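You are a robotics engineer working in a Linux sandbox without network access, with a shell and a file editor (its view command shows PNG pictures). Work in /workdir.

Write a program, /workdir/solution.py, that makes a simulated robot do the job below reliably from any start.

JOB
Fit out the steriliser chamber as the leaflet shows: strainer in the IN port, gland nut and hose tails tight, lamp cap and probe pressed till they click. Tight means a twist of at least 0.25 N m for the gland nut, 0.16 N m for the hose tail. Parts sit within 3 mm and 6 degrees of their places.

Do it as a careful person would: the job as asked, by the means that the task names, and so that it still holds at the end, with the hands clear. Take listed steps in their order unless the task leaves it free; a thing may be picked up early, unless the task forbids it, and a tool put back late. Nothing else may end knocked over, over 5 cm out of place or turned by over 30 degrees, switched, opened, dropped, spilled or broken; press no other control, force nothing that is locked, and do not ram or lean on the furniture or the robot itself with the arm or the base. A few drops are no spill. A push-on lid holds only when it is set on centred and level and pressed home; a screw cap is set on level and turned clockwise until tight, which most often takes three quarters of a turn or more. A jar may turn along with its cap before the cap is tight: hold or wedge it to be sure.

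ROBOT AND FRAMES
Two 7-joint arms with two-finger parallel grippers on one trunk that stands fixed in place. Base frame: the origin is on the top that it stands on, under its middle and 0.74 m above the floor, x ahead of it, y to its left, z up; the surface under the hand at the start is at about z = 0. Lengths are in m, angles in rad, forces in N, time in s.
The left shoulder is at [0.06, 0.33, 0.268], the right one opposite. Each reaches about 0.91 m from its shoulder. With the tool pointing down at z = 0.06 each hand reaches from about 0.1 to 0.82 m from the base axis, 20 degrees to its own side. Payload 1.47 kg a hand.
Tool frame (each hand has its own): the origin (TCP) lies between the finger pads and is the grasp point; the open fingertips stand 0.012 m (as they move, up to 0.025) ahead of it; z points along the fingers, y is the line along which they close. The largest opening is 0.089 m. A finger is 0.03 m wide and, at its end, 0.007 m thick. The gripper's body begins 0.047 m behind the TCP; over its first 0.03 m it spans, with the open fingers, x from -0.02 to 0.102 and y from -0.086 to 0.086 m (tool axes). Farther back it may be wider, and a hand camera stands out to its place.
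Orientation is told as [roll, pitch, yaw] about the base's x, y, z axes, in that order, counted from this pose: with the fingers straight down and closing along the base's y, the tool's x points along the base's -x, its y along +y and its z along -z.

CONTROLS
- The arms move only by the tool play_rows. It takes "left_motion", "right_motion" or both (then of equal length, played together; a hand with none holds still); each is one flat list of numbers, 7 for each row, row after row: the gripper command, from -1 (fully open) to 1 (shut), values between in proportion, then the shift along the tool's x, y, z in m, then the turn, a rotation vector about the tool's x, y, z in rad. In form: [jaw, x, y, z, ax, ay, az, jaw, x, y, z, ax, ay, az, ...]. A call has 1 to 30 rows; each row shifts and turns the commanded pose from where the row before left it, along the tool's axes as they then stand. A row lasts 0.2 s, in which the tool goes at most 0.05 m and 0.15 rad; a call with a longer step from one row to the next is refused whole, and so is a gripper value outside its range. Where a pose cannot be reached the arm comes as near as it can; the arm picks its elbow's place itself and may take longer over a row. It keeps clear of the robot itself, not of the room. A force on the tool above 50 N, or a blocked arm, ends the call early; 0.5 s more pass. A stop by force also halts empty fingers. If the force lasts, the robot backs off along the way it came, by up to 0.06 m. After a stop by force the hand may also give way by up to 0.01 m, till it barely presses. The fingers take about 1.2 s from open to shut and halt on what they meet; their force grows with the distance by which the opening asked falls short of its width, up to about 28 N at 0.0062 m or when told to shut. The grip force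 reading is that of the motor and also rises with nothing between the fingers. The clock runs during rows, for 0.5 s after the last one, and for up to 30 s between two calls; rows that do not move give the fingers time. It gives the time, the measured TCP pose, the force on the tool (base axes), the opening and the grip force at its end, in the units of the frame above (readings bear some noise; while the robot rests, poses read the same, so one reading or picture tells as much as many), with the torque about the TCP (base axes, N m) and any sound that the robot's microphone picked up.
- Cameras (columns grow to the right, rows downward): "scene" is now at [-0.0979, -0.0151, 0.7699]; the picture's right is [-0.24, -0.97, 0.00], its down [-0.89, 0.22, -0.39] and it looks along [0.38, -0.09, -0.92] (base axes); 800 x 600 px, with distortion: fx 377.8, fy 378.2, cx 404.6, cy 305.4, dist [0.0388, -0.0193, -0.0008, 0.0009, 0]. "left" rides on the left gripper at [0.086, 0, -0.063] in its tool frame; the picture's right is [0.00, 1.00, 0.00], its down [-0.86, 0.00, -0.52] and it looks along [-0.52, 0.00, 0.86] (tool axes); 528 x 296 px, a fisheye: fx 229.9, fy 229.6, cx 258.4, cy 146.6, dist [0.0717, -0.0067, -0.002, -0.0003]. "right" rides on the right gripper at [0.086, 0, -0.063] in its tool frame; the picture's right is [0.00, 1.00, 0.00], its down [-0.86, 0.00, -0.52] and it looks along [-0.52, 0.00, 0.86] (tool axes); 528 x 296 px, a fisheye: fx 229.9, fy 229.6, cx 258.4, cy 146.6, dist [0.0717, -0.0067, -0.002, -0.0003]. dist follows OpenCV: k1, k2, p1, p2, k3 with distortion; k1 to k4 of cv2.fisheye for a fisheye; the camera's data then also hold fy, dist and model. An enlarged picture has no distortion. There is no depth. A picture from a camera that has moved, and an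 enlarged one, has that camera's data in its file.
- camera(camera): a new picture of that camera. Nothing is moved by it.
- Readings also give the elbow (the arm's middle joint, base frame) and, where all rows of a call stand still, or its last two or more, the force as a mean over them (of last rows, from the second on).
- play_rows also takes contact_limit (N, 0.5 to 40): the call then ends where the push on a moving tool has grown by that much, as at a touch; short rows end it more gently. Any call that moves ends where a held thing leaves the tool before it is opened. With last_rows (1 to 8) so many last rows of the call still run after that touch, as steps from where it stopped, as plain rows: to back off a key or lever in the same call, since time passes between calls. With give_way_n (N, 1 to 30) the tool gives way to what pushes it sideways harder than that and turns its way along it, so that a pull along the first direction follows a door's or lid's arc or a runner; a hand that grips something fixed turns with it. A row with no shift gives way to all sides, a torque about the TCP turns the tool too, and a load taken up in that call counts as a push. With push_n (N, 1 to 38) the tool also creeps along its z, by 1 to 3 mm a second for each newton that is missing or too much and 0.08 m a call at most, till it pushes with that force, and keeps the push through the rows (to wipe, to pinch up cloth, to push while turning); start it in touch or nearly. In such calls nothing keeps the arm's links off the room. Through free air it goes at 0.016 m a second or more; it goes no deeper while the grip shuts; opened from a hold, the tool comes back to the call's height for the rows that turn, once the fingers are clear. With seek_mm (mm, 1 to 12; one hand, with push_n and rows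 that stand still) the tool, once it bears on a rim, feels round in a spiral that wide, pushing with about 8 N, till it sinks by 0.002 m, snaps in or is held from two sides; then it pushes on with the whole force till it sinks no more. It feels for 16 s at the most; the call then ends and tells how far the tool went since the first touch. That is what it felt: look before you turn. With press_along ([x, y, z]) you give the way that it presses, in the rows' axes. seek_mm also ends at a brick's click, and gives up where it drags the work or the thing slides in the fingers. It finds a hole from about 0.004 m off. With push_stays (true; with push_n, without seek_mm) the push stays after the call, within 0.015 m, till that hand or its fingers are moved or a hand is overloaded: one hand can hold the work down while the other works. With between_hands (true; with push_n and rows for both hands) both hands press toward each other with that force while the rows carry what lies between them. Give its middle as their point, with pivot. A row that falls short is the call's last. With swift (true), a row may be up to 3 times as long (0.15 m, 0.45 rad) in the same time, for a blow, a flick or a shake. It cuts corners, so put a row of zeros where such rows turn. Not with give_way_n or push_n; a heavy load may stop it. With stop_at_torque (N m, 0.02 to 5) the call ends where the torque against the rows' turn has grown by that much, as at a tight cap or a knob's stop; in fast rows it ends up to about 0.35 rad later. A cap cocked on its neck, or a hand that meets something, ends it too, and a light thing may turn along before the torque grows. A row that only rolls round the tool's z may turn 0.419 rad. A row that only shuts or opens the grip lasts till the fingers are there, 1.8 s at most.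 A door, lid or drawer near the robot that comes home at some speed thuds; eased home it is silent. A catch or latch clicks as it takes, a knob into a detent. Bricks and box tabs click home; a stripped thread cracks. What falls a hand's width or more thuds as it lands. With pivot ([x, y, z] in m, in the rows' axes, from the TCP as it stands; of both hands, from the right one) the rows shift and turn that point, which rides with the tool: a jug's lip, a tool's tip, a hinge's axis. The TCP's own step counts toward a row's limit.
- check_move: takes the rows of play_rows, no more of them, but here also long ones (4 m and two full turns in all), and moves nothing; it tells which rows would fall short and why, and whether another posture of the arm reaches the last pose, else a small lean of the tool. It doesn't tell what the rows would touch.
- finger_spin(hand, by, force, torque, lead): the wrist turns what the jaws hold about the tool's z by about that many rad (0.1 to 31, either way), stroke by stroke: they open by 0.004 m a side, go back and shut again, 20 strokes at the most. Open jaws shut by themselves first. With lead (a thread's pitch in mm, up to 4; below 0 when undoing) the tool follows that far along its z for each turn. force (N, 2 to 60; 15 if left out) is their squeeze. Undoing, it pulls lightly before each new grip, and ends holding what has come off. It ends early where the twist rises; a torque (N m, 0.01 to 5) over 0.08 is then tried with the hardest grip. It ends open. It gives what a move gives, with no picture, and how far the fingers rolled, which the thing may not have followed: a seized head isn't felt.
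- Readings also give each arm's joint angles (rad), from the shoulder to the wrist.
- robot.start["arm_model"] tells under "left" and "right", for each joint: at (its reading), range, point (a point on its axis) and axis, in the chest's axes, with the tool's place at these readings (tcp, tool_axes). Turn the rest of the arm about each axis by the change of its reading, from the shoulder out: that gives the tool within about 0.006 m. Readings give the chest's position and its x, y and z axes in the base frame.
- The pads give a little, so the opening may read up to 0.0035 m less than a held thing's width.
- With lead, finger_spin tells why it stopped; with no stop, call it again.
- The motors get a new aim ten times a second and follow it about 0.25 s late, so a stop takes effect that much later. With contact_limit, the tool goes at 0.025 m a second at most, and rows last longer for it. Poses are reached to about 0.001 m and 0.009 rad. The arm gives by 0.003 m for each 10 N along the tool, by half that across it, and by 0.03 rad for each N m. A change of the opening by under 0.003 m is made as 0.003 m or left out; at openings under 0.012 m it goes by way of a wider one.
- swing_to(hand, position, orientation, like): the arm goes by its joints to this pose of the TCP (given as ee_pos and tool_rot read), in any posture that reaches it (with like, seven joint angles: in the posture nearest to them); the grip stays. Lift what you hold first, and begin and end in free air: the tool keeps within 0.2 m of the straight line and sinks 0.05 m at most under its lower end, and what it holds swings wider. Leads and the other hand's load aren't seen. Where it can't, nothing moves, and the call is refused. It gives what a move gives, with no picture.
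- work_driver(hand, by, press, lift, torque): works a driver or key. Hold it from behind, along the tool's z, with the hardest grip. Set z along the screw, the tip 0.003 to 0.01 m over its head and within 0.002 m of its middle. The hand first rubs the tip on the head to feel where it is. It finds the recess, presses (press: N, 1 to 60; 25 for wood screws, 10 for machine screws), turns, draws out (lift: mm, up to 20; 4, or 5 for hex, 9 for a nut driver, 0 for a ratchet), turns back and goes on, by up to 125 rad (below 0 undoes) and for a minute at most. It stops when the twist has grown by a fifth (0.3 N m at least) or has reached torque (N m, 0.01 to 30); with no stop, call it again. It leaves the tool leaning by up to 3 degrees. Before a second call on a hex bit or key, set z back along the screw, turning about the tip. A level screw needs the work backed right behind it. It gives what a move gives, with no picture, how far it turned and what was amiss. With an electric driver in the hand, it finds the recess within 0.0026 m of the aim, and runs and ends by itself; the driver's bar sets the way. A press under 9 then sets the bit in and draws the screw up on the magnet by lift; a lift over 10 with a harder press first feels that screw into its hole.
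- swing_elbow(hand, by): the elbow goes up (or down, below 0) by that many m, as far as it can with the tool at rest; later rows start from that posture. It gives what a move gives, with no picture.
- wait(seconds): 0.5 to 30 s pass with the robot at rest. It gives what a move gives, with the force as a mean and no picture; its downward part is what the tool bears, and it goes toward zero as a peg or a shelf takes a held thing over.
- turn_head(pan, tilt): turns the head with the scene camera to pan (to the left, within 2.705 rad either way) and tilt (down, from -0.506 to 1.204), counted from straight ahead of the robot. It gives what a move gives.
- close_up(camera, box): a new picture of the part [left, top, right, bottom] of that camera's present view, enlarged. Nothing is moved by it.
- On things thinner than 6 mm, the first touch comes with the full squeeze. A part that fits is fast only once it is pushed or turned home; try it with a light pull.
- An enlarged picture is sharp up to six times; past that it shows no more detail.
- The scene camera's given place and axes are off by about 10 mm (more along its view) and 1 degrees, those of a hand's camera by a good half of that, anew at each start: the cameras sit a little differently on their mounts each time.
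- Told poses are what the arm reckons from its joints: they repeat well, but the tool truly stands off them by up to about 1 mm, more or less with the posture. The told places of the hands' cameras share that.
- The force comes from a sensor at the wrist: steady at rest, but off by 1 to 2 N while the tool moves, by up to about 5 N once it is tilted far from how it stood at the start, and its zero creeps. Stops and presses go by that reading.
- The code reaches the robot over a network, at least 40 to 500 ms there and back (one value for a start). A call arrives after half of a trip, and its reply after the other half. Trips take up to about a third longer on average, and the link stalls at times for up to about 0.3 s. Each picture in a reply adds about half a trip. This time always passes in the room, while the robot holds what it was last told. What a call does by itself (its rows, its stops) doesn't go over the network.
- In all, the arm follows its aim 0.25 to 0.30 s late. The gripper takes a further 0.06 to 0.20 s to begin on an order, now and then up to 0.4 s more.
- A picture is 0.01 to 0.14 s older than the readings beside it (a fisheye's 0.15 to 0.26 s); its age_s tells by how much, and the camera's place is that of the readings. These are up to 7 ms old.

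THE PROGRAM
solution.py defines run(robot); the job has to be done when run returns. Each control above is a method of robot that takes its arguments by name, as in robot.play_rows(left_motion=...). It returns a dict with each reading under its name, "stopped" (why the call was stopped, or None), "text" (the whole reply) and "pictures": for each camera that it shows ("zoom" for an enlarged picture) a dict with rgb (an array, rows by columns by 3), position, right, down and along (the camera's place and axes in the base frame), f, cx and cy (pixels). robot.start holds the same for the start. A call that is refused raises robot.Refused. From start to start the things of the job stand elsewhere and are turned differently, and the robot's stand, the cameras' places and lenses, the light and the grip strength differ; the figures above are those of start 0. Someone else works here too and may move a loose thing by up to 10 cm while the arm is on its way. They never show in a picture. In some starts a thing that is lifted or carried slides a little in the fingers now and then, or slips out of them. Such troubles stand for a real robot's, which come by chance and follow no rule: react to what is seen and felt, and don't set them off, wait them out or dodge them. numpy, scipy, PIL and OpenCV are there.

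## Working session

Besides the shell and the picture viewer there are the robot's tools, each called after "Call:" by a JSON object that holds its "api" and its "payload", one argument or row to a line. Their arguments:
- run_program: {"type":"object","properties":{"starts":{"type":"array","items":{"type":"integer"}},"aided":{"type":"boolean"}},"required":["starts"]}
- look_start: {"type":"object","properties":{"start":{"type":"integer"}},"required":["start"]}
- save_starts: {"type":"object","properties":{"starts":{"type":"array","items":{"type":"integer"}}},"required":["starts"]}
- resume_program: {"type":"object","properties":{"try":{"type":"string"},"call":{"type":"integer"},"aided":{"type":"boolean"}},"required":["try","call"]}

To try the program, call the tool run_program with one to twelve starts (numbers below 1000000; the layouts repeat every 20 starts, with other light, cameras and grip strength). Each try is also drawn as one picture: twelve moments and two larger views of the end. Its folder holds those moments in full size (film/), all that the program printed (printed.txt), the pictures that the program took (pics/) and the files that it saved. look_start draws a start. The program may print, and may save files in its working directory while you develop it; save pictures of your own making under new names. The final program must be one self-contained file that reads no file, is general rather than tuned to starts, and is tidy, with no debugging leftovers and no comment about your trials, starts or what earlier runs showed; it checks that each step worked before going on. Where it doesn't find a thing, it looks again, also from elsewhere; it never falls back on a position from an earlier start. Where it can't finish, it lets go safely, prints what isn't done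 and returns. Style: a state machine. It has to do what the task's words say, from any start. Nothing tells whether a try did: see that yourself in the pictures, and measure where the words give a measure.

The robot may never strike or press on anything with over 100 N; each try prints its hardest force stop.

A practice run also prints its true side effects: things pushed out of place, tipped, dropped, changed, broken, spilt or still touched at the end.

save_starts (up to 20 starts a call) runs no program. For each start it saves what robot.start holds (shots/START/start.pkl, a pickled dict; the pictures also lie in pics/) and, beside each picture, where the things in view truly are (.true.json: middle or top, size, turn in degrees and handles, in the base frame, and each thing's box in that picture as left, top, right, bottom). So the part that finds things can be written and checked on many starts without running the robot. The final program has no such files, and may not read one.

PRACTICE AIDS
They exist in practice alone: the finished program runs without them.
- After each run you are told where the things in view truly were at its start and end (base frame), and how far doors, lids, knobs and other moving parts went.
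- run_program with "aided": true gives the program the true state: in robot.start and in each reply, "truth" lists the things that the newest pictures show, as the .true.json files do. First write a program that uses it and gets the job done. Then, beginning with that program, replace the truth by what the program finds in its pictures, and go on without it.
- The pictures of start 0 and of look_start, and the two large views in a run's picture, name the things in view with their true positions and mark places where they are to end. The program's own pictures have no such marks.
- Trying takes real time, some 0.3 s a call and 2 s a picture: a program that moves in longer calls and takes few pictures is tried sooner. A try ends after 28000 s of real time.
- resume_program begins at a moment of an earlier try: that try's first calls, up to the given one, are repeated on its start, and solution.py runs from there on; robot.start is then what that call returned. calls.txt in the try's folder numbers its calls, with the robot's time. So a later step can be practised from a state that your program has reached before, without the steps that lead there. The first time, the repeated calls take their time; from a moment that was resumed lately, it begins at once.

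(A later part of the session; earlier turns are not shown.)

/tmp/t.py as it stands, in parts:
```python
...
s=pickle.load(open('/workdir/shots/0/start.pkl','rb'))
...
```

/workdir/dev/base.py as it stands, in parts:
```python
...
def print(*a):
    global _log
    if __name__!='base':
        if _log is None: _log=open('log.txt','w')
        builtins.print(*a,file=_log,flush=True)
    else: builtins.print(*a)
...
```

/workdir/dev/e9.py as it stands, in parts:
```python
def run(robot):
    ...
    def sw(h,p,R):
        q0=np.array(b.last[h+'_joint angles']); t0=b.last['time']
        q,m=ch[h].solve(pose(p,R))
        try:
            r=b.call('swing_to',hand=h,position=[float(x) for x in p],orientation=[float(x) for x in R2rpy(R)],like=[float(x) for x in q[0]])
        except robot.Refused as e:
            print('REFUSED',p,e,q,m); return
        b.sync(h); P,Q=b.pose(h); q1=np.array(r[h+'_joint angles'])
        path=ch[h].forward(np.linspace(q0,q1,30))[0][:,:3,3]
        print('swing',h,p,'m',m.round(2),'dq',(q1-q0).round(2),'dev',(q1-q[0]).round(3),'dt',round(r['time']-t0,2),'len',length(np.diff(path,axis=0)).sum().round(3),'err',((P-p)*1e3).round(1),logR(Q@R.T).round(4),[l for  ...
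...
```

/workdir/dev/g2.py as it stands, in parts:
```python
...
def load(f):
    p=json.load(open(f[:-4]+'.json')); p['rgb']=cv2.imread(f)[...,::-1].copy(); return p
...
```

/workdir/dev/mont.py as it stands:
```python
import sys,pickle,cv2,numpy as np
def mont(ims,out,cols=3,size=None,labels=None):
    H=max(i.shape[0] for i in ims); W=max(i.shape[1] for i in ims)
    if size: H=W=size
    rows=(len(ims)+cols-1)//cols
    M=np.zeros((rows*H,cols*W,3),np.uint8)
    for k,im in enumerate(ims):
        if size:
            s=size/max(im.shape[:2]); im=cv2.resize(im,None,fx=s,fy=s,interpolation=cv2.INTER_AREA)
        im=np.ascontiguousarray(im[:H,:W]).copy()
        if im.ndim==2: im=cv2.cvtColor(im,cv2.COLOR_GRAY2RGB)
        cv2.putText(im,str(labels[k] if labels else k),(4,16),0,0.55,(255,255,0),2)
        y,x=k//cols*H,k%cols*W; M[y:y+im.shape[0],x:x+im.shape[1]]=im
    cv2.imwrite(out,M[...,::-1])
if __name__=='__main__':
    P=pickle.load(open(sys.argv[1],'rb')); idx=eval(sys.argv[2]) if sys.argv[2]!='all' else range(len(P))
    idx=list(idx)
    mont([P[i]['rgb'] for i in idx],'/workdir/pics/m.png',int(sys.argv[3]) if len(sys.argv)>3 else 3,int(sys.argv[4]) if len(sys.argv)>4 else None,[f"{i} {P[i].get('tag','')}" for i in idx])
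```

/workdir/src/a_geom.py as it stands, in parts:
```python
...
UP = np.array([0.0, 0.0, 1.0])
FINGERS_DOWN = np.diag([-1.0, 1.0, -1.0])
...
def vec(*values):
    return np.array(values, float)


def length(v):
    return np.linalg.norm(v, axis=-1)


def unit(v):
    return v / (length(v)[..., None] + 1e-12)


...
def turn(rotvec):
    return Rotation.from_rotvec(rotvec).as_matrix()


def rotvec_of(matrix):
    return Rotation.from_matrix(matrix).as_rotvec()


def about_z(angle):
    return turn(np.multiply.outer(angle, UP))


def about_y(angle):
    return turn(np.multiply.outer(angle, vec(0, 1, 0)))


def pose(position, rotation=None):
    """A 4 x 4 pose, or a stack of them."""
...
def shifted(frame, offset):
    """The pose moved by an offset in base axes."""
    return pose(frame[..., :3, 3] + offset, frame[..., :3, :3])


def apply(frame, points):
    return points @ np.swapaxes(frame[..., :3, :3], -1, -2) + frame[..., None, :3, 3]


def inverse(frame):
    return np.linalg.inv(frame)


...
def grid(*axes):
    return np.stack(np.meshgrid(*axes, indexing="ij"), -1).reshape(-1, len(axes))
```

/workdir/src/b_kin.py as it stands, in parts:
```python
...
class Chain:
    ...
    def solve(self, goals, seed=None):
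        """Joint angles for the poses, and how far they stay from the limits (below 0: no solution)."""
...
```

```bash
cd /workdir/src; cat > c_shapes.py <<'E'


# ---------------------------------------------------------------- shapes

@dataclass
class Box:
    frame: np.ndarray
    half: np.ndarray
    opaque = True

    def at(self, frame):
        return Box(frame @ self.frame, self.half)

    def local(self, points):
        return (points - self.frame[:3, 3]) @ self.frame[:3, :3]

    def distance(self, points):
        over = np.abs(self.local(points)) - self.half
        return length(np.maximum(over, 0)) + np.minimum(over.max(-1), 0)

    def contains(self, points):
        return (np.abs(self.local(points)) < self.half - 0.0002).all(-1)

    def edges(self, eye, spacing):
        """Points on the edges and the edges' directions there."""
        points, tangents = [], []
        for axis in range(3):
            count = int(2 * self.half[axis] / spacing) + 1
            spans = [vec(-h, h) for h in self.half]
            spans[axis] = ((np.arange(count) + 0.5) / count * 2 - 1) * self.half[axis]
            points.append(grid(*spans))
            tangents.append(np.tile(np.eye(3)[axis], (4 * count, 1)))
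        return apply(self.frame, np.vstack(points)), np.vstack(tangents) @ self.frame[:3, :3].T

    def skin(self, spacing):
        """Points all over the surface."""
        points = grid(*[np.linspace(-h, h, int(np.ceil(2 * h / spacing)) + 1) for h in self.half])
        return apply(self.frame, points[(np.abs(points) > self.half - 1e-6).any(1)])


@dataclass
class Round:
    """A body of revolution about its z axis; outside and bore are rows of (height, radius)."""
    frame: np.ndarray
    outside: np.ndarray
    bore: np.ndarray
    opaque: bool = True

    @property
    def half(self):
        return vec(self.outside[:, 1].max(), self.outside[:, 1].max(), self.outside[-1, 0])

    def at(self, frame):
        return Round(frame @ self.frame, self.outside, self.bore, self.opaque)

    def local(self, points):
        points = (points - self.frame[:3, 3]) @ self.frame[:3, :3]
        return np.hypot(points[..., 0], points[..., 1]), points[..., 2]

    def distance(self, points):
        radius, height = self.local(points)
        out, over = radius - self.half[0], np.abs(height) - self.half[2]
        return np.hypot(np.maximum(out, 0), np.maximum(over, 0)) + np.minimum(np.maximum(out, over), 0)

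    def contains(self, points):
        radius, height = self.local(points)
        inside = (np.abs(height) < self.half[2] - 0.0002) & (radius < np.interp(height, *self.outside.T) - 0.0002)
        if len(self.bore):
            inside &= radius > np.interp(height, *self.bore.T, left=-1, right=-1) + 0.0002
        return inside

    def edges(self, eye, spacing):
        """Points on the rims and on the outline seen from the eye, and their directions."""
        eye = (eye - self.frame[:3, 3]) @ self.frame[:3, :3]
        points, tangents = [], []
        for height, radius in np.vstack([self.outside, self.bore]):
            angle = np.linspace(0, 2 * np.pi, int(2 * np.pi * radius / spacing) + 4, endpoint=False)
            points.append(np.c_[radius * np.cos(angle), radius * np.sin(angle), np.full(len(angle), height)])
            tangents.append(np.c_[-np.sin(angle), np.cos(angle), 0 * angle])
        for (z0, r0), (z1, r1) in zip(self.outside[:-1], self.outside[1:]):
            grazing = (r0 + (r1 - r0) * (eye[2] - z0) / (z1 - z0)) / (math.hypot(eye[0], eye[1]) + 1e-9)
            if abs(grazing) < 1:
                count = int((z1 - z0) / spacing) + 1
                share = (np.arange(count)[:, None] + 0.5) / count
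                for angle in math.atan2(eye[1], eye[0]) + vec(-1, 1) * math.acos(grazing):
                    low, high = (vec(r * math.cos(angle), r * math.sin(angle), z) for z, r in ((z0, r0), (z1, r1)))
                    points.append(low + share * (high - low))
                    tangents.append(np.tile(unit(high - low), (count, 1)))
        return apply(self.frame, np.vstack(points)), np.vstack(tangents) @ self.frame[:3, :3].T

    def skin(self, spacing):
        """Points all over the outer surface."""
        heights = np.linspace(-self.half[2], self.half[2], int(2 * self.half[2] / spacing) + 2)
        height, angle = grid(heights, np.arange(12) * np.pi / 6).T
        radius = np.interp(height, *self.outside.T)
        return apply(self.frame, np.c_[radius * np.cos(angle), radius * np.sin(angle), height])


def box(x, y, z):
    """A box from its spans in mm."""
    spans = np.array([x, y, z], float) / 1000
    return Box(pose(spans.mean(1)), np.abs(spans[:, 1] - spans[:, 0]) / 2)


def lathe(outside, bore=(), at=(0, 0), opaque=True):
    """An upright body of revolution from (height, radius) pairs in mm."""
    middle = vec((outside[0][0] + outside[-1][0]) / 2, 0)
    rows = [(np.reshape(pairs, (-1, 2)) - middle) / 1000 for pairs in (outside, bore)]
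    return Round(pose(vec(*at, middle[0]) / 1000), *rows, opaque)


def rod(start, end, radius):
    """A cylinder between two points, in m."""
    along = np.subtract(end, start)
    half = length(along) / 2
    return Round(pose(start + along / 2, frame_along(along)), np.array([[-half, radius], [half, radius]]), np.zeros((0, 2)))


def frame_along(axis):
    """The least turn that lays z along the axis."""
    normal = np.cross(UP, unit(axis))
    if length(normal) < 1e-9:
        return np.eye(3) if axis[2] > 0 else FINGERS_DOWN
    return turn(unit(normal) * math.acos(unit(axis)[2]))


def placed(solids, frame):
    return [solid.at(frame) for solid in solids]


def hidden(points, eye, solids):
    """Which points lie behind one of the solids, seen from the eye."""
    ways = eye - points
    far, ways = length(ways), unit(ways)
    covered = np.zeros(len(points), bool)
    for solid in solids:
        if not solid.opaque:
            continue
        size = length(solid.half)
        towards = solid.frame[:3, 3] - points
        nearest = (towards * ways).sum(1)
        near = ~covered & (length(towards - nearest[:, None] * ways) < size) & (nearest > -size) & (nearest < far + size)
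        if near.any():
            first = np.maximum(nearest[near] - size, 0.0006)
            last = np.minimum(nearest[near] + size, far[near] - 0.005)
            steps = first[:, None] + np.outer(np.maximum(last - first, 0), np.linspace(0, 1, 40) ** 1.5)
            covered[near] = solid.contains(points[near, None] + steps[..., None] * ways[near, None]).any(1)
    return covered
E
cat > d_models.py <<'E'


# ---------------------------------------------------------------- the robot's and the job's things

FULL_OPENING = 0.0888
CAMERA_TILT = math.radians(31.1)
CAMERA_MOUNT = pose([0.086, 0, -0.063], about_y(-CAMERA_TILT) @ about_z(np.pi / 2))


def fingertip(opening):
    """How far the fingertips stand ahead of the TCP; they swing on 55 mm links."""
    return math.sqrt(0.055 ** 2 - (opening / 2 - 0.008935) ** 2) - 0.030039


def finger_solids(opening):
    half, tip = 500 * opening, 1000 * fingertip(opening)
    return [box((-15, 15), (side * (half + inner), side * (half + outer)), (tip - top, tip - foot))
            for side in (-1, 1)
            for inner, outer, top, foot in ((0, 7, 10, 0), (0, 13, 40, 10), (3, 32, 55, 36))]


def hand_solids(opening):
    wide = max(500 * opening + 46, 64)
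    return [box((-14, 14), (-wide, wide), (-72, -28)), box((-22, 22), (-52, 52), (-85, -47)),
            box((-37, 37), (-52, 52), (-155, -80)), box((-57, -33), (-22, 22), (-122, -82)),
            lathe([(-190, 40), (-155, 40)])]


CAMERA_SOLIDS = [box((74, 110), (-15, 15), (-104, -60)), box((35, 80), (-15, 15), (-130, -92))]

MAST = [lathe([(0, 53), (52, 53)]), lathe([(52, 42), (85, 42)]), box((-95, 73), (-31, 31), (82, 102)),
        rod(vec(0, 0, 0.1), vec(-0.1, 0, 0.8), 0.026)]

NECK = vec(0, 0, 0.105)
IN_PORT = vec(0, 0.080, 0.056)
OUT_PORT = vec(0, -0.080, 0.090)
PROBE_PORT = vec(-0.058, 0, 0.055)


def port(place, top):
    return lathe([(9, 11), (top - 12, 11), (top - 11.9, 10), (top, 10)], [(top - 1, 6.7)], at=place)


CHAMBER = [box((-85, 50), (-115, 115), (0, 9)),
           lathe([(9, 25), (93, 25)]),
           lathe([(93, 16.5), (105, 16.5)], [(60, 11.75), (104.2, 11.75)]),
           lathe([(9, 11), (44, 11)], at=(0, 80)), lathe([(44, 10), (56, 10)], [(20, 6.7), (55.4, 6.7)], at=(0, 80)),
           lathe([(9, 11), (78, 11)], at=(0, -80)), lathe([(78, 10), (90, 10)], [(50, 6.7), (89.2, 6.7)], at=(0, -80)),
           lathe([(9, 9), (55, 9)], [(20, 3.6), (53.6, 3.6)], at=(-58, 0))]
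E
cat > e_vision.py <<'E'


# ---------------------------------------------------------------- pictures

class View:
    """A picture with its lens and its camera's pose, corrected for the way the camera sits on its mount."""

    def __init__(self, picture, correction=np.eye(4)):
        self.rgb = picture["rgb"]
        axes = np.array([picture["right"], picture["down"], picture["along"]], float).T
        self.told = pose(picture["position"], turn(rotvec_of(axes)))
        self.frame = self.told @ correction
        self.focal = vec(picture["f"], picture.get("fy", picture["f"]))
        self.centre = vec(picture["cx"], picture["cy"])
        self.model, self.dist = picture.get("model"), picture.get("dist")
        self.size = vec(*self.rgb.shape[1::-1])
        self.blockers = []
        self._tensor = None

    @property
    def eye(self):
        return self.frame[:3, 3]

    def lens(self, points):
        """Pixels of points given in the camera's frame."""
        flat = points[..., :2] / np.maximum(points[..., 2:], 1e-3)
        if self.model == "fisheye":
            angle = np.arctan2(length(points[..., :2]), points[..., 2])
            flat = unit(points[..., :2]) * (angle * np.polyval([*self.dist[::-1], 1], angle ** 2))[..., None]
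        elif self.model == "radial":
            k1, k2, p1, p2, k3 = self.dist
            x, y = flat[..., 0], flat[..., 1]
            square = np.minimum(x * x + y * y, 2.5)
            scale = np.polyval([k3, k2, k1, 1], square)
            flat = np.stack([x * scale + 2 * p1 * x * y + p2 * (square + 2 * x * x),
                             y * scale + 2 * p2 * x * y + p1 * (square + 2 * y * y)], -1)
        return flat * self.focal + self.centre

    def project(self, points):
        return self.lens((points - self.eye) @ self.frame[:3, :3])

    def shows(self, pixels, border=2):
        return ((pixels > border) & (pixels < self.size - 1 - border)).all(-1)

    def tensor(self):
        """Edge strength, and edge direction as a doubled angle, at each pixel; the noise level is 1."""
        if self._tensor is None:
            image = cv2.GaussianBlur(np.log(self.rgb.astype(np.float32) + 60), (0, 0), 1.0)
            across, down = cv2.Sobel(image, -1, 1, 0), cv2.Sobel(image, -1, 0, 1)
            xx, yy, xy = (across * across).sum(2), (down * down).sum(2), (across * down).sum(2)
            noise = 4 * np.median(xx + yy) + 0.002
            self._tensor = np.dstack([xx + yy, xx - yy, 2 * xy]) / np.float32(noise)
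        return self._tensor


def sample(image, pixels):
    pixels = pixels.astype(np.float32)
    rows = pixels.reshape(-1, pixels.shape[-2], 2)
    values = np.concatenate([cv2.remap(image, rows[i:i + 30000], None, cv2.INTER_LINEAR)
                             for i in range(0, len(rows), 30000)])
    return values.reshape(pixels.shape[:-1] + image.shape[2:])


class Outline:
    """The edges of some solids that a view should show when the solids stand at a pose in its camera's frame."""

    def __init__(self, view, solids, relative, spacing):
        self.view = view
        eye = inverse(relative)[:3, 3]
        points, tangents = map(np.vstack, zip(*(solid.edges(eye, spacing) for solid in solids)))
        seen = apply(relative, points)
        pixels = view.lens(seen)
        along = view.lens(seen + 1e-4 * tangents @ relative[:3, :3].T) - pixels
        keep = view.shows(pixels, 4) & (seen[:, 2] > 0.02)
        keep[keep] = ~hidden(points[keep], eye, solids)
        keep[keep] = ~hidden(apply(view.frame, seen[keep]), view.eye, view.blockers)
        self.points, self.pixels = points[keep], pixels[keep]
        self.normals = unit(along[keep, ::-1] * vec(1, -1))
        self.doubled = np.c_[self.normals[:, 0] ** 2 - self.normals[:, 1] ** 2, 2 * self.normals.prod(1)]
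        self.scale = view.focal[0] / np.abs(relative[2, 3])

    def agreement(self, relatives, blur):
        """How well the picture's edges run along the outline, from -1 to 1, at each of many poses."""
        if len(self.points) < 8:
            return np.zeros(len(relatives))
        tensor = self.view.tensor()
        directions = cv2.GaussianBlur(tensor[..., 1:] / (tensor[..., :1] + 1), (0, 0), max(blur * self.scale, 0.5))
        values = sample(directions, self.view.lens(apply(relatives, self.points)))
        return (values * self.doubled).sum(-1).mean(-1)

    def match(self, reach):
        """Finds the picture's edge beside each point of the outline, and how much to trust it."""
        self.targets, self.trust = self.pixels, np.zeros(len(self.points))
        if not len(self.points):
            return
        span = max(reach * self.scale, 1.5)
        offsets = np.linspace(-span, span, 2 * int(2 * span) + 1)
        tensor = sample(self.view.tensor(), self.pixels[:, None] + self.normals[:, None] * offsets[:, None])
        aligned = (tensor[..., 1:] * self.doubled[:, None]).sum(-1)
        strength = np.sqrt(np.maximum(tensor[..., 0] + aligned, 0) / 2)
        before, here, after = strength[:, :-2], strength[:, 1:-1], strength[:, 2:]
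        quality = np.clip(aligned / (tensor[..., 0] + 2), 0, 1)[:, 1:-1] ** 3 * ((here >= before) & (here > after))
        merit = quality * here ** 0.5 * np.exp(-1.5 * (offsets[1:-1] / span) ** 2)
        pick = np.arange(len(merit)), merit.argmax(1)
        bend = np.minimum(before[pick] - 2 * here[pick] + after[pick], -1e-6)
        fine = np.clip((before[pick] - after[pick]) / bend / 2, -0.5, 0.5) * (offsets[1] - offsets[0])
        self.targets = self.pixels + self.normals * (offsets[1:-1][pick[1]] + fine)[:, None]
        self.trust = quality[pick]

    def misfit(self, relative):
        """Distance in m from each point of the outline to the edge that it was matched with."""
        return ((self.view.lens(apply(relative, self.points)) - self.targets) * self.normals).sum(1) / self.scale


def refine(sightings, values, spread, reaches, spacing=0.002, prior=None):
    """Fits values to the edges in pictures; a sighting is (view, solids, values -> pose in the camera's frame).

    Returns the values and the share of the outline that lies on an edge of the picture."""
    values = np.array(values, float)
    prior = values.copy() if prior is None else prior
    for reach in reaches:
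        outlines = [Outline(view, solids, relative(values), spacing) for view, solids, relative in sightings]
        for outline in outlines:
            outline.match(reach)
        trust = np.concatenate([outline.trust for outline in outlines])
        if len(trust) < 8:
            return values, 0.0

        def misfit(trial):
            return np.concatenate([o.misfit(s[2](trial)) for o, s in zip(outlines, sightings)])

        errors = misfit(values)
        slopes = np.array([misfit(values + 0.01 * step) - errors for step in np.diag(spread)]).T / 0.01
        change = np.zeros(len(values))
        for width in reach * vec(0.6, 0.4, 0.3, 0.25, 0.25):
            weight = trust / (1 + ((errors + slopes @ change) / width) ** 2) ** 2 * spacing / 0.01 / 0.0003 ** 2
            change = np.linalg.solve(slopes.T @ (slopes * weight[:, None]) + np.eye(len(values)),
                                     (prior - values) / spread - slopes.T @ (weight * errors))
        values += change * spread
        errors += slopes @ change
    return values, float(np.mean(trust / (1 + (errors / (0.5 * reaches[-1])) ** 4)))


def nudge(values):
    """A small change of pose from three shifts and a rotation vector."""
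    return pose(values[:3], turn(values[3:6]))


def standing(values):
    """The pose of a thing on the table from x, y and its turn."""
    return pose([values[0], values[1], 0], about_z(values[2]))


def sweep(view, solids, frames, radius, step, spacing=0.003):
    """Tries each pose at all level shifts within the radius; returns the best pose and its agreement."""
    shifts = grid(*[np.arange(-radius, radius + step / 2, step)] * 2, [0.0])
    to_camera, best = inverse(view.frame), (frames[0], -1.0)
    for frame in frames:
        trials = shifted(frame, shifts)
        scores = Outline(view, solids, to_camera @ frame, spacing).agreement(to_camera @ trials, step / 2)
        if scores.max() > best[1]:
            best = trials[scores.argmax()], float(scores.max())
    return best
E
cat > /workdir/dev/lib.py <<'E'
import glob,sys,os,pickle,time
_src=''.join(open(f).read() for f in sorted(glob.glob('/workdir/src/[a-y]_*.py')))
exec(compile(_src,'SRC','exec'),globals())
sys.path.insert(0,'/workdir/dev')
from mont import mont
np.set_printoptions(precision=4,suppress=True,linewidth=200)
def overlay(view,items,k=1.0,crop=None,gamma=1.0,spacing=0.0015):
    im=(255*(view.rgb/255.)**gamma).astype(np.uint8); o=np.zeros(2)
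    if crop is not None:
        c=[int(max(0,x)) for x in crop]; im=im[c[1]:c[3],c[0]:c[2]]; o=np.array(c[:2])
    im=cv2.resize(im,None,fx=k,fy=k,interpolation=cv2.INTER_CUBIC)
    for n,(solids,frame) in enumerate(items):
        ol=Outline(view,solids,inverse(view.frame)@frame,spacing)
        for u in (ol.pixels-o+0.5)*k-0.5: cv2.circle(im,(int(u[0]*16),int(u[1]*16)),10,[(255,0,255),(0,255,0),(255,255,0)][n%3],-1,cv2.LINE_AA,4)
    return im
def rpy2R(r): return Rotation.from_euler('xyz',r).as_matrix()@FINGERS_DOWN
E
cat > /workdir/dev/t2.py <<'E'
from lib import *
P=pickle.load(open('../runs/003_start0/pics.pkl','rb'))
print([(i,p['tag'],p['rgb'].shape[0]) for i,p in enumerate(P)][:14])
cor=nudge(vec(-3.9,-0.4,1.7,2.9,-9.4,-5.7)/1000); F=standing([0.32,-0.0724,0])
V=[View(p,cor) for p in P]
print((inverse(pose(P[0]['state']['right_ee_pos'],rpy2R(P[0]['state']['right_tool_rot'])))@V[0].told),CAMERA_MOUNT)
use=[i for i in range(1,36,6)]
t=time.time()
x,sc=refine([(V[i],CHAMBER,lambda x,v=V[i]:inverse(v.told@nudge(x[3:]))@standing(x)) for i in use],np.r_[0.32,-0.0724,0,vec(-3.9,-0.4,1.7,2.9,-9.4,-5.7)/1000],vec(.01,.01,.1,.006,.006,.006,.01,.01,.01),[0.002,0.001,0.0007])
print(x,sc,time.time()-t)
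V=[View(p,nudge(x[3:])) for p in P]
mont([overlay(V[i],[(CHAMBER,standing(x))],1.7) for i in (7,19,25,31)],'../pics/m.png',2)
E
cd ../dev; python3 t2.py
```

```text
[(0, 'v', 296), (1, 'z', 528), (2, 'z', 528), (3, 'z', 528), (4, 'z', 528), (5, 'z', 528), (6, 'v', 296), (7, 'z', 528), (8, 'z', 528), (9, 'z', 528), (10, 'z', 528), (11, 'z', 528), (12, 'v', 296), (13, 'z', 528)]
[[ 0.0004 -0.8555 -0.5178  0.0864]
 [ 1.      0.0008 -0.0005 -0.0017]
 [ 0.0009 -0.5178  0.8555 -0.0635]
 [ 0.      0.      0.      1.    ]] [[ 0.     -0.8563 -0.5165  0.086 ]
 [ 1.      0.      0.      0.    ]
 [ 0.     -0.5165  0.8563 -0.063 ]
 [ 0.      0.      0.      1.    ]]
[ 0.3202 -0.0724 -0.0015 -0.0034 -0.0009  0.0022  0.001  -0.0107 -0.0064] 0.3878833204913789 0.3350822925567627
```

View /workdir/pics/m.png

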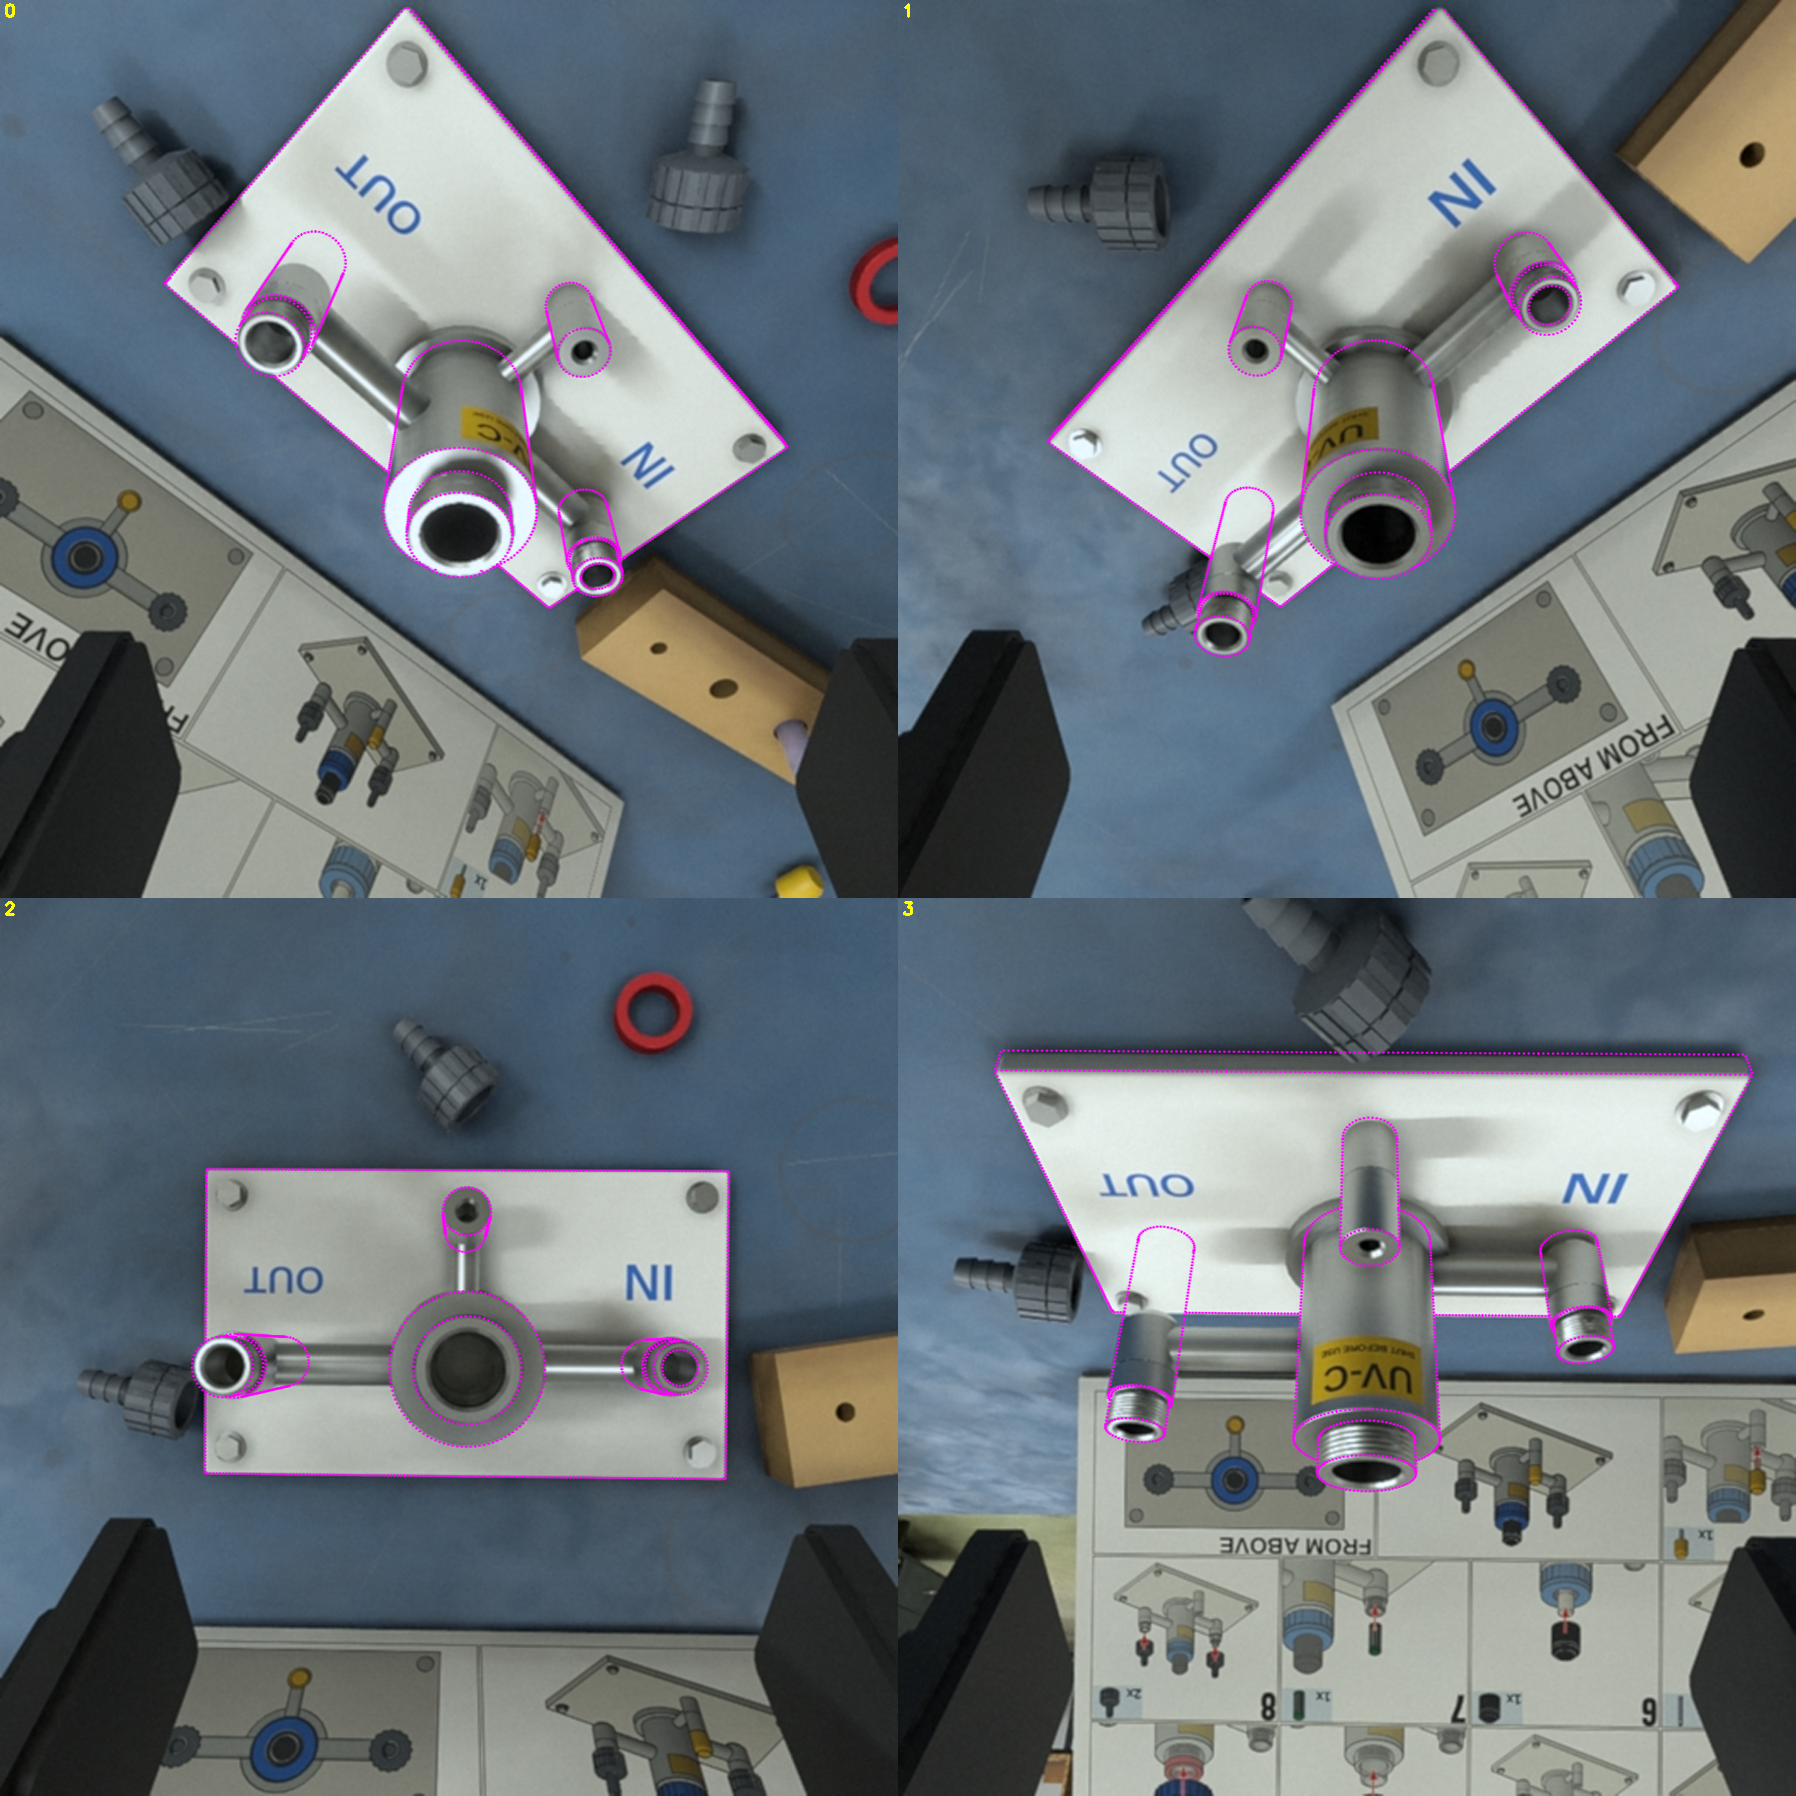

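```bash
cd /workdir/dev; cat >> lib.py <<'E'
def sharp(view,solids,frame,spacing=0.001):
    ol=Outline(view,solids,inverse(view.frame)@frame,spacing)
    if len(ol.points)<2: return 0,0
    t=sample(view.tensor(),ol.pixels[None])[0]; al=(t[:,1:]*ol.doubled).sum(1)
    return (np.maximum(t[:,0]+al,0)**0.25*np.clip(al/(t[:,0]+1),0,1)).sum(),len(t)
def scan(build,D,keys,sight,span=1.5,step=0.25,verbose=True):
    # sight: list of (view, frame); build(D)-> solids
    for k in keys:
        base=build(D); mod=build({**D,k:D[k]+0.3})
        sig=lambda s: np.r_[s.frame.ravel(),s.half,*( [s.outside.ravel(),s.bore.ravel()] if isinstance(s,Round) else [])]
        idx=[i for i,(a,b) in enumerate(zip(base,mod)) if np.abs(sig(a)-sig(b)).max()>1e-7]
        vals=D[k]+np.arange(-span,span+1e-6,step); sc=[]
        for v in vals:
            S=build({**D,k:v}); tot=n=0
            for view,F in sight:
                old=view.blockers; view.blockers=old+placed([s for i,s in enumerate(S) if i not in idx],F)
                a,b=sharp(view,[S[i] for i in idx],F); tot+=a; n+=b; view.blockers=old
            sc.append(tot/max(n,1))
        sc=np.array(sc); i=sc.argmax(); best=vals[i]
        if 0<i<len(sc)-1: best+=step*0.5*(sc[i-1]-sc[i+1])/(sc[i-1]-2*sc[i]+sc[i+1])
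        if verbose: print(k,round(D[k],2),'->',round(best,2),'contrast',round(sc.max()/np.median(sc),3),flush=True)
        D[k]=round(float(best),2)
    return D
E
cat > t3.py <<'E'
from lib import *
P=pickle.load(open('../runs/003_start0/pics.pkl','rb'))
cor=nudge(vec(-3.9,-0.4,1.7,2.9,-9.4,-5.7)/1000); F=standing([0.32,-0.0724,0])
D=dict(fr=-85,bk=50,hw=115,pz=9,fR=30,fz=14,bR=25,bz=93,nR=16.5,nz=105,nr=11.75,nrz=104.2,oR=11,tR=10,iz=56,oz=90,th=12,ir=6.7,ich=0.7,o0=55,pR=9,prz=55,pr=3.6,pch=1.4,iy=80,px=58,ipz=22,opz=65,pipe=7,ppz=30,ppr=4)
def build(d):
    g=type('G',(),d)
    return [box((g.fr,g.bk),(-g.hw,g.hw),(0,g.pz)),lathe([(9,g.fR),(g.fz,g.fR)]),lathe([(14,g.bR),(g.bz,g.bR)]),
      lathe([(93,g.nR),(g.nz,g.nR)],[(60,g.nr),(g.nrz,g.nr)]),
      lathe([(9,g.oR),(g.iz-g.th,g.oR)],at=(0,g.iy)),lathe([(g.iz-g.th,g.tR),(g.iz,g.tR)],[(20,g.ir),(g.iz-g.ich,g.ir)],at=(0,g.iy)),
      lathe([(g.o0,g.oR),(g.oz-g.th,g.oR)],at=(0,-g.iy)),lathe([(g.oz-g.th,g.tR),(g.oz,g.tR)],[(50,g.ir),(g.oz-g.ich,g.ir)],at=(0,-g.iy)),
      lathe([(9,g.pR),(g.prz,g.pR)],[(20,g.pr),(g.prz-g.pch,g.pr)],at=(-g.px,0)),
      rod(vec(0,20,g.ipz)/1e3,vec(0,75,g.ipz)/1e3,g.pipe/1e3),rod(vec(0,-20,g.opz)/1e3,vec(0,-75,g.opz)/1e3,g.pipe/1e3),rod(vec(-20,0,g.ppz)/1e3,vec(-55,0,g.ppz)/1e3,g.ppr/1e3)]
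groups=[[6*g+1,6*g+2,6*g+3,6*g+4,6*g+5] for g in range(6)]
V={i:View(P[i],cor) for g in groups for i in g}
def repose(D):
    for g in groups:
        x,sc=refine([(V[i],build(D),lambda x,v=V[i]:inverse(v.told@cor@nudge(x))@F) for i in g],np.zeros(6),vec(.001,.001,.001,.003,.003,.003),[0.0015,0.0008,0.0006])
        print((x*1e3).round(2),round(sc,2))
        for i in g: V[i].frame=V[i].told@cor@nudge(x)
repose(D)
S1=[(V[g[0]],F) for g in groups]; S2=[(v,F) for v in V.values()]
scan(build,D,['o0','ipz','opz','ppz','fz','fR'],S1,7,0.7)
scan(build,D,['pipe','ppr','th','bz'],S1,3,0.5)
repose(D)
scan(build,D,['pz','fr','bk','hw','bR','bz','nR','nz','nr','nrz','oR','tR','iz','oz','ir','ich','pR','prz','pr','pch','th'],S2[::2],1.2,0.3)
print(D)
mont([overlay(V[i],[(build(D),F)],1.1,spacing=0.002) for i in (7,31,32,33,34,35)],'../pics/m.png',3)
E
time python3 t3.py
```

```text
[-0.32  0.3   0.29  1.07  0.51 -1.36] 0.33
[-0.36 -0.07  0.38 -0.43  1.11 -0.72] 0.39
[-0.6  -0.09  0.15 -0.04  2.3  -0.12] 0.43
[-0.1   0.06  0.17  0.14 -0.59 -1.59] 0.37
[-0.16 -0.46  0.62 -1.    0.34 -1.72] 0.47
[-0.33  0.58  0.47  3.13  1.03 -0.08] 0.36
o0 55 -> 48.6 contrast 1.18
ipz 22 -> 19.73 contrast 1.355
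opz 65 -> 60.07 contrast 1.45
ppz 30 -> 28.44 contrast 1.257Traceback (most recent call last):
  File "/workdir/dev/t3.py", line 22, in <module>
    scan(build,D,['o0','ipz','opz','ppz','fz','fR'],S1,7,0.7)
    ~~~~^^^^^^^^^^^^^^^^^^^^^^^^^^^^^^^^^^^^^^^^^^^^^^^^^^^^^
  File "/workdir/dev/lib.py", line 33, in scan
    a,b=sharp(view,[S[i] for i in idx],F); tot+=a; n+=b; view.blockers=old
        ~~~~~^^^^^^^^^^^^^^^^^^^^^^^^^^^^
  File "/workdir/dev/lib.py", line 18, in sharp
    ol=Outline(view,solids,inverse(view.frame)@frame,spacing)
  File "SRC", line 403, in __init__
  File "SRC", line 403, in <genexpr>
  File "SRC", line 224, in edges
    c = c.reshape(-1, n).repeat(nrep, 0)
ValueError: negative dimensions are not allowed

real	0m2.549s
user	0m2.617s
sys	0m0.116s
```

View /workdir/pics/m.png

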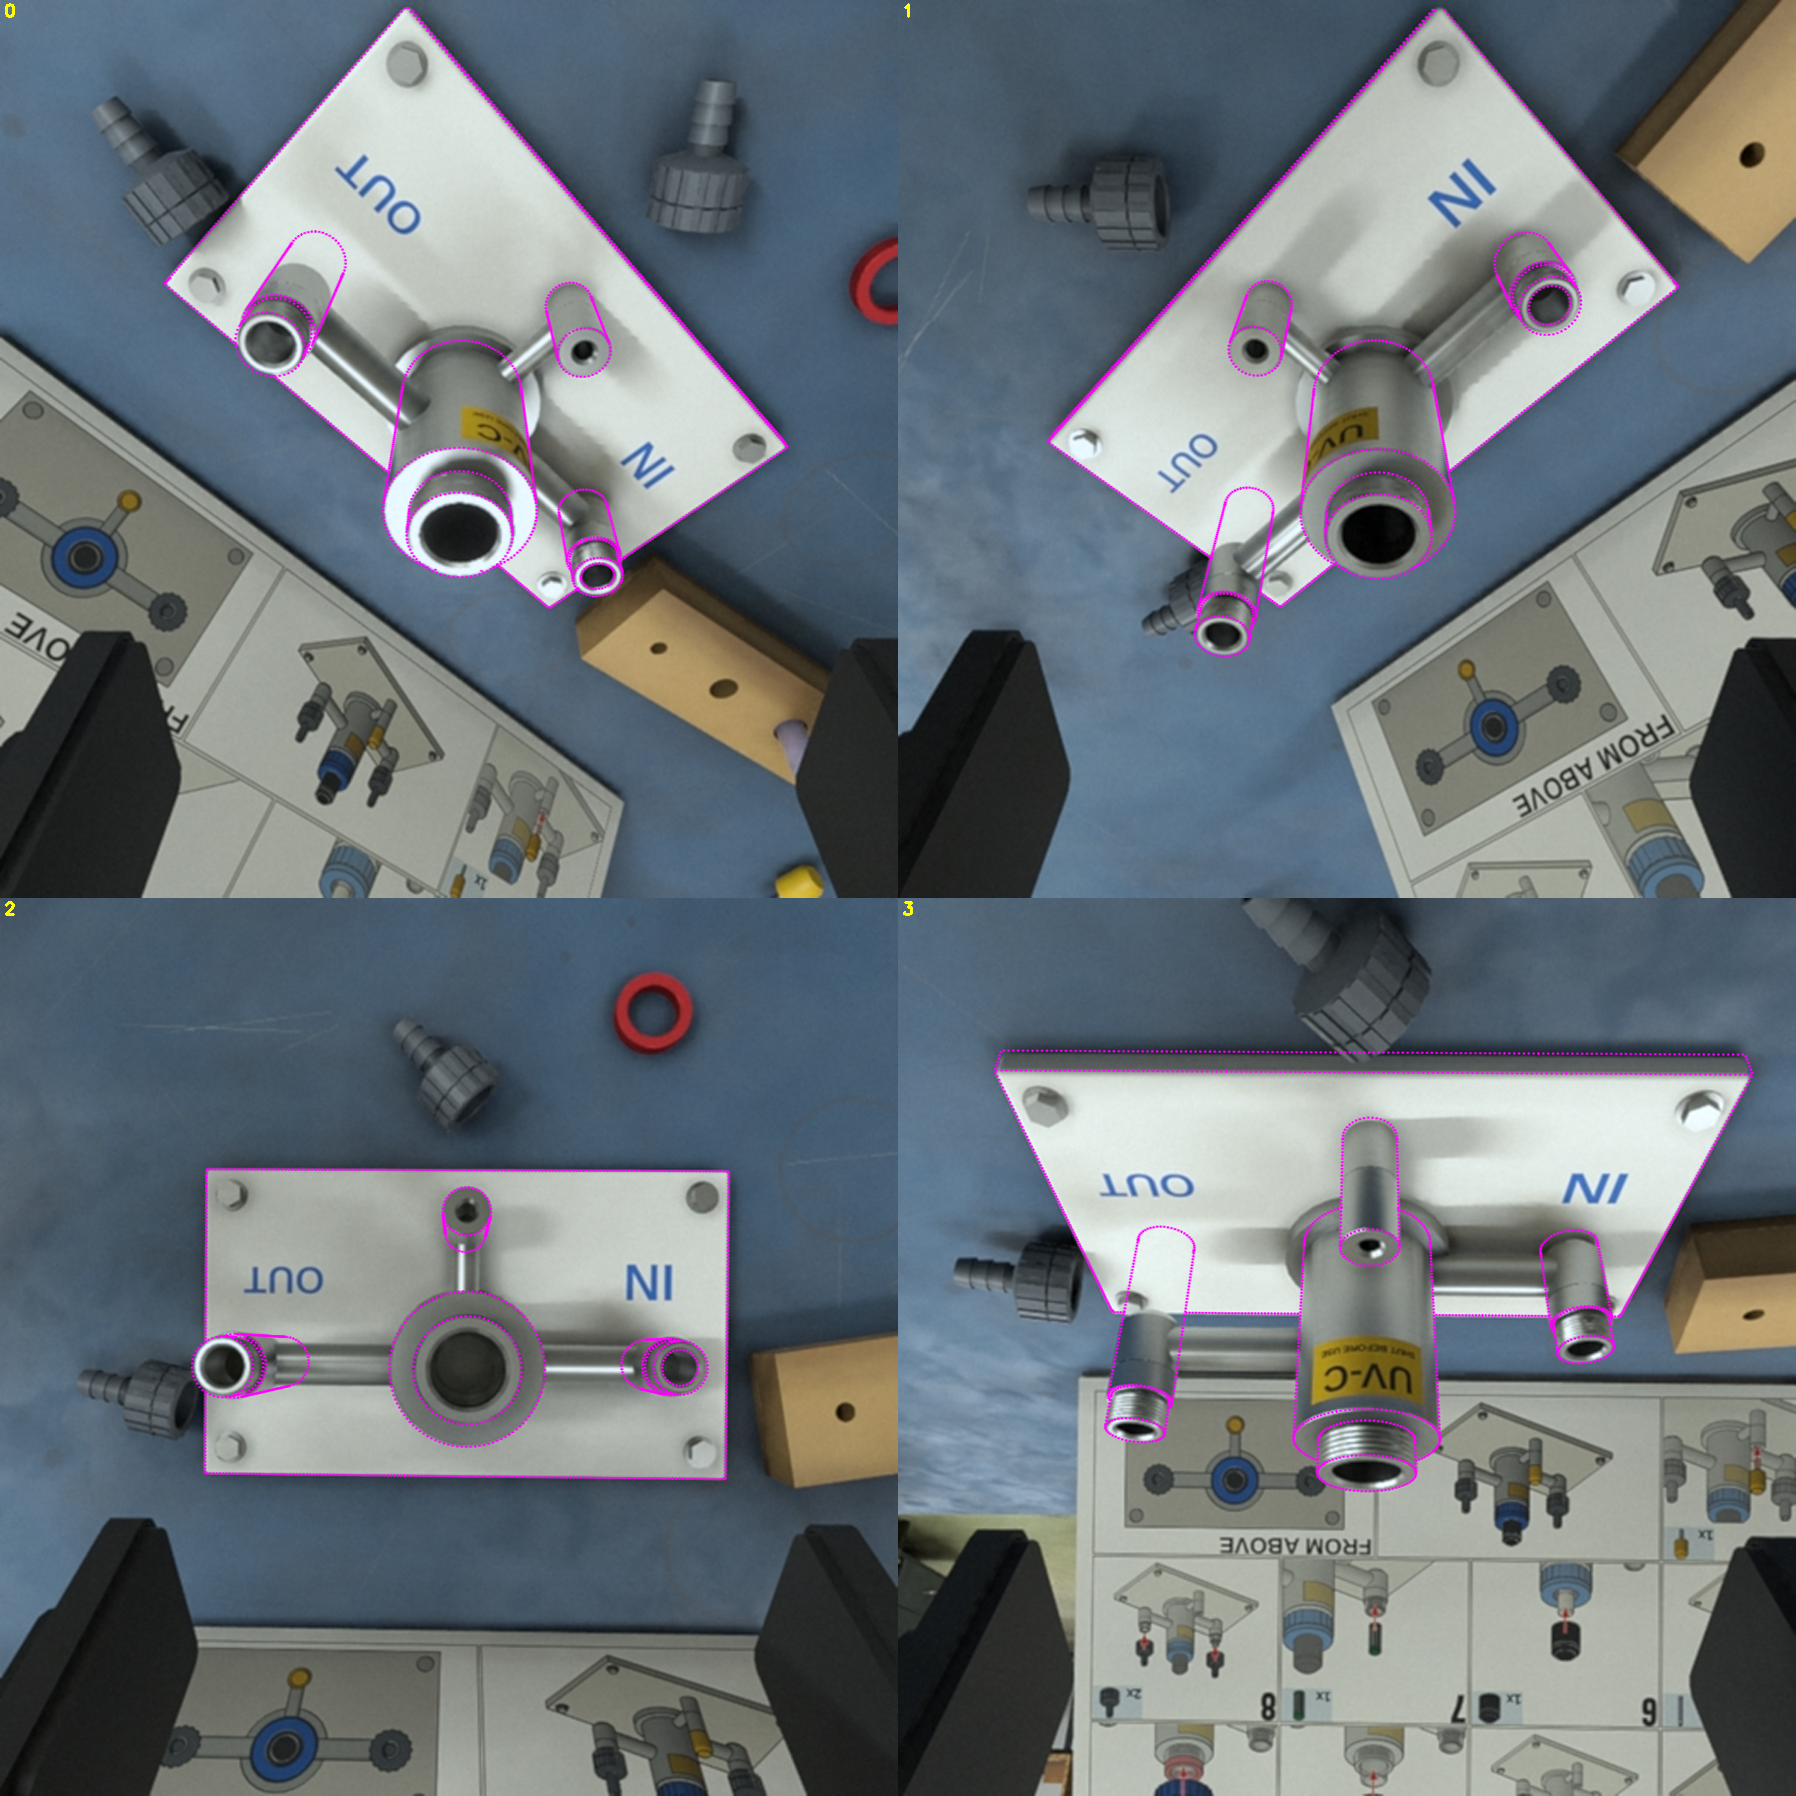

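```bash
cd /workdir/dev; sed -i "s/scan(build,D,\['o0','ipz','opz','ppz','fz','fR'\],S1,7,0.7)/D.update(o0=49,ipz=20,opz=60,ppz=28.5); scan(build,D,['o0','ipz','opz','ppz','fz','fR'],S1,4,0.5)/" t3.py; time python3 t3.py 2>&1 | tail -45
```

```text
[-0.32  0.3   0.29  1.07  0.51 -1.36] 0.33
[-0.36 -0.07  0.38 -0.43  1.11 -0.72] 0.39
[-0.6  -0.09  0.15 -0.04  2.3  -0.12] 0.43
[-0.1   0.06  0.17  0.14 -0.59 -1.59] 0.37
[-0.16 -0.46  0.62 -1.    0.34 -1.72] 0.47
[-0.33  0.58  0.47  3.13  1.03 -0.08] 0.36
o0 49 -> 48.73 contrast 1.055
ipz 20 -> 19.73 contrast 1.163
opz 60 -> 60.07 contrast 1.101
ppz 28.5 -> 28.41 contrast 1.131
fz 14 -> 11.52 contrast 1.118
fR 30 -> 32.37 contrast 1.511
pipe 7 -> 6.98 contrast 1.369
ppr 4 -> 3.26 contrast 1.156
th 12 -> 12.1 contrast 1.038
bz 93 -> 93.6 contrast 1.072
[ 0.18  0.32  0.27  1.09 -0.78 -1.81] 0.34
[-0.43  0.4   0.22  0.84  1.28 -1.23] 0.41
[-0.51  0.23  0.02  0.75  1.99 -0.6 ] 0.44
[-0.13  0.38  0.13  1.02 -0.49 -1.96] 0.4
[-0.12 -0.43  0.59 -0.96  0.24 -1.84] 0.46
[-0.39  0.48  0.56  2.9   1.3  -0.07] 0.37
pz 9 -> 8.95 contrast 1.087
fr -85 -> -84.83 contrast 1.076
bk 50 -> 50.01 contrast 1.077
hw 115 -> 115.03 contrast 1.119
bR 25 -> 24.82 contrast 1.555
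bz 93.6 -> 93.59 contrast 1.042
nR 16.5 -> 15.98 contrast 1.165
nz 105 -> 104.58 contrast 1.353
nr 11.75 -> 11.73 contrast 1.289
nrz 104.2 -> 104.32 contrast 1.201
oR 11 -> 11.2 contrast 1.363
tR 10 -> 9.13 contrast 1.061
iz 56 -> 56.74 contrast 1.051
oz 90 -> 90.46 contrast 1.037
ir 6.7 -> 7.34 contrast 1.02
ich 0.7 -> 0.21 contrast 1.118
pR 9 -> 8.91 contrast 1.811
prz 55 -> 55.27 contrast 1.036
pr 3.6 -> 2.4 contrast 1.0
pch 1.4 -> 0.95 contrast 1.0
th 12.1 -> 11.05 contrast 1.025
{'fr': -84.83, 'bk': 50.01, 'hw': 115.03, 'pz': 8.95, 'fR': 32.37, 'fz': 11.52, 'bR': 24.82, 'bz': 93.59, 'nR': 15.98, 'nz': 104.58, 'nr': 11.73, 'nrz': 104.32, 'oR': 11.2, 'tR': 9.13, 'iz': 56.74, 'oz': 90.46, 'th': 11.05, 'ir': 7.34, 'ich': 0.21, 'o0': 48.73, 'pR': 8.91, 'prz': 55.27, 'pr': 2.4, 'pch': 0.95, 'iy': 80, 'px': 58, 'ipz': 19.73, 'opz': 60.07, 'pipe': 6.98, 'ppz': 28.41, 'ppr': 3.26}
real	0m9.588s
user	0m9.700s
sys	0m0.080s
```

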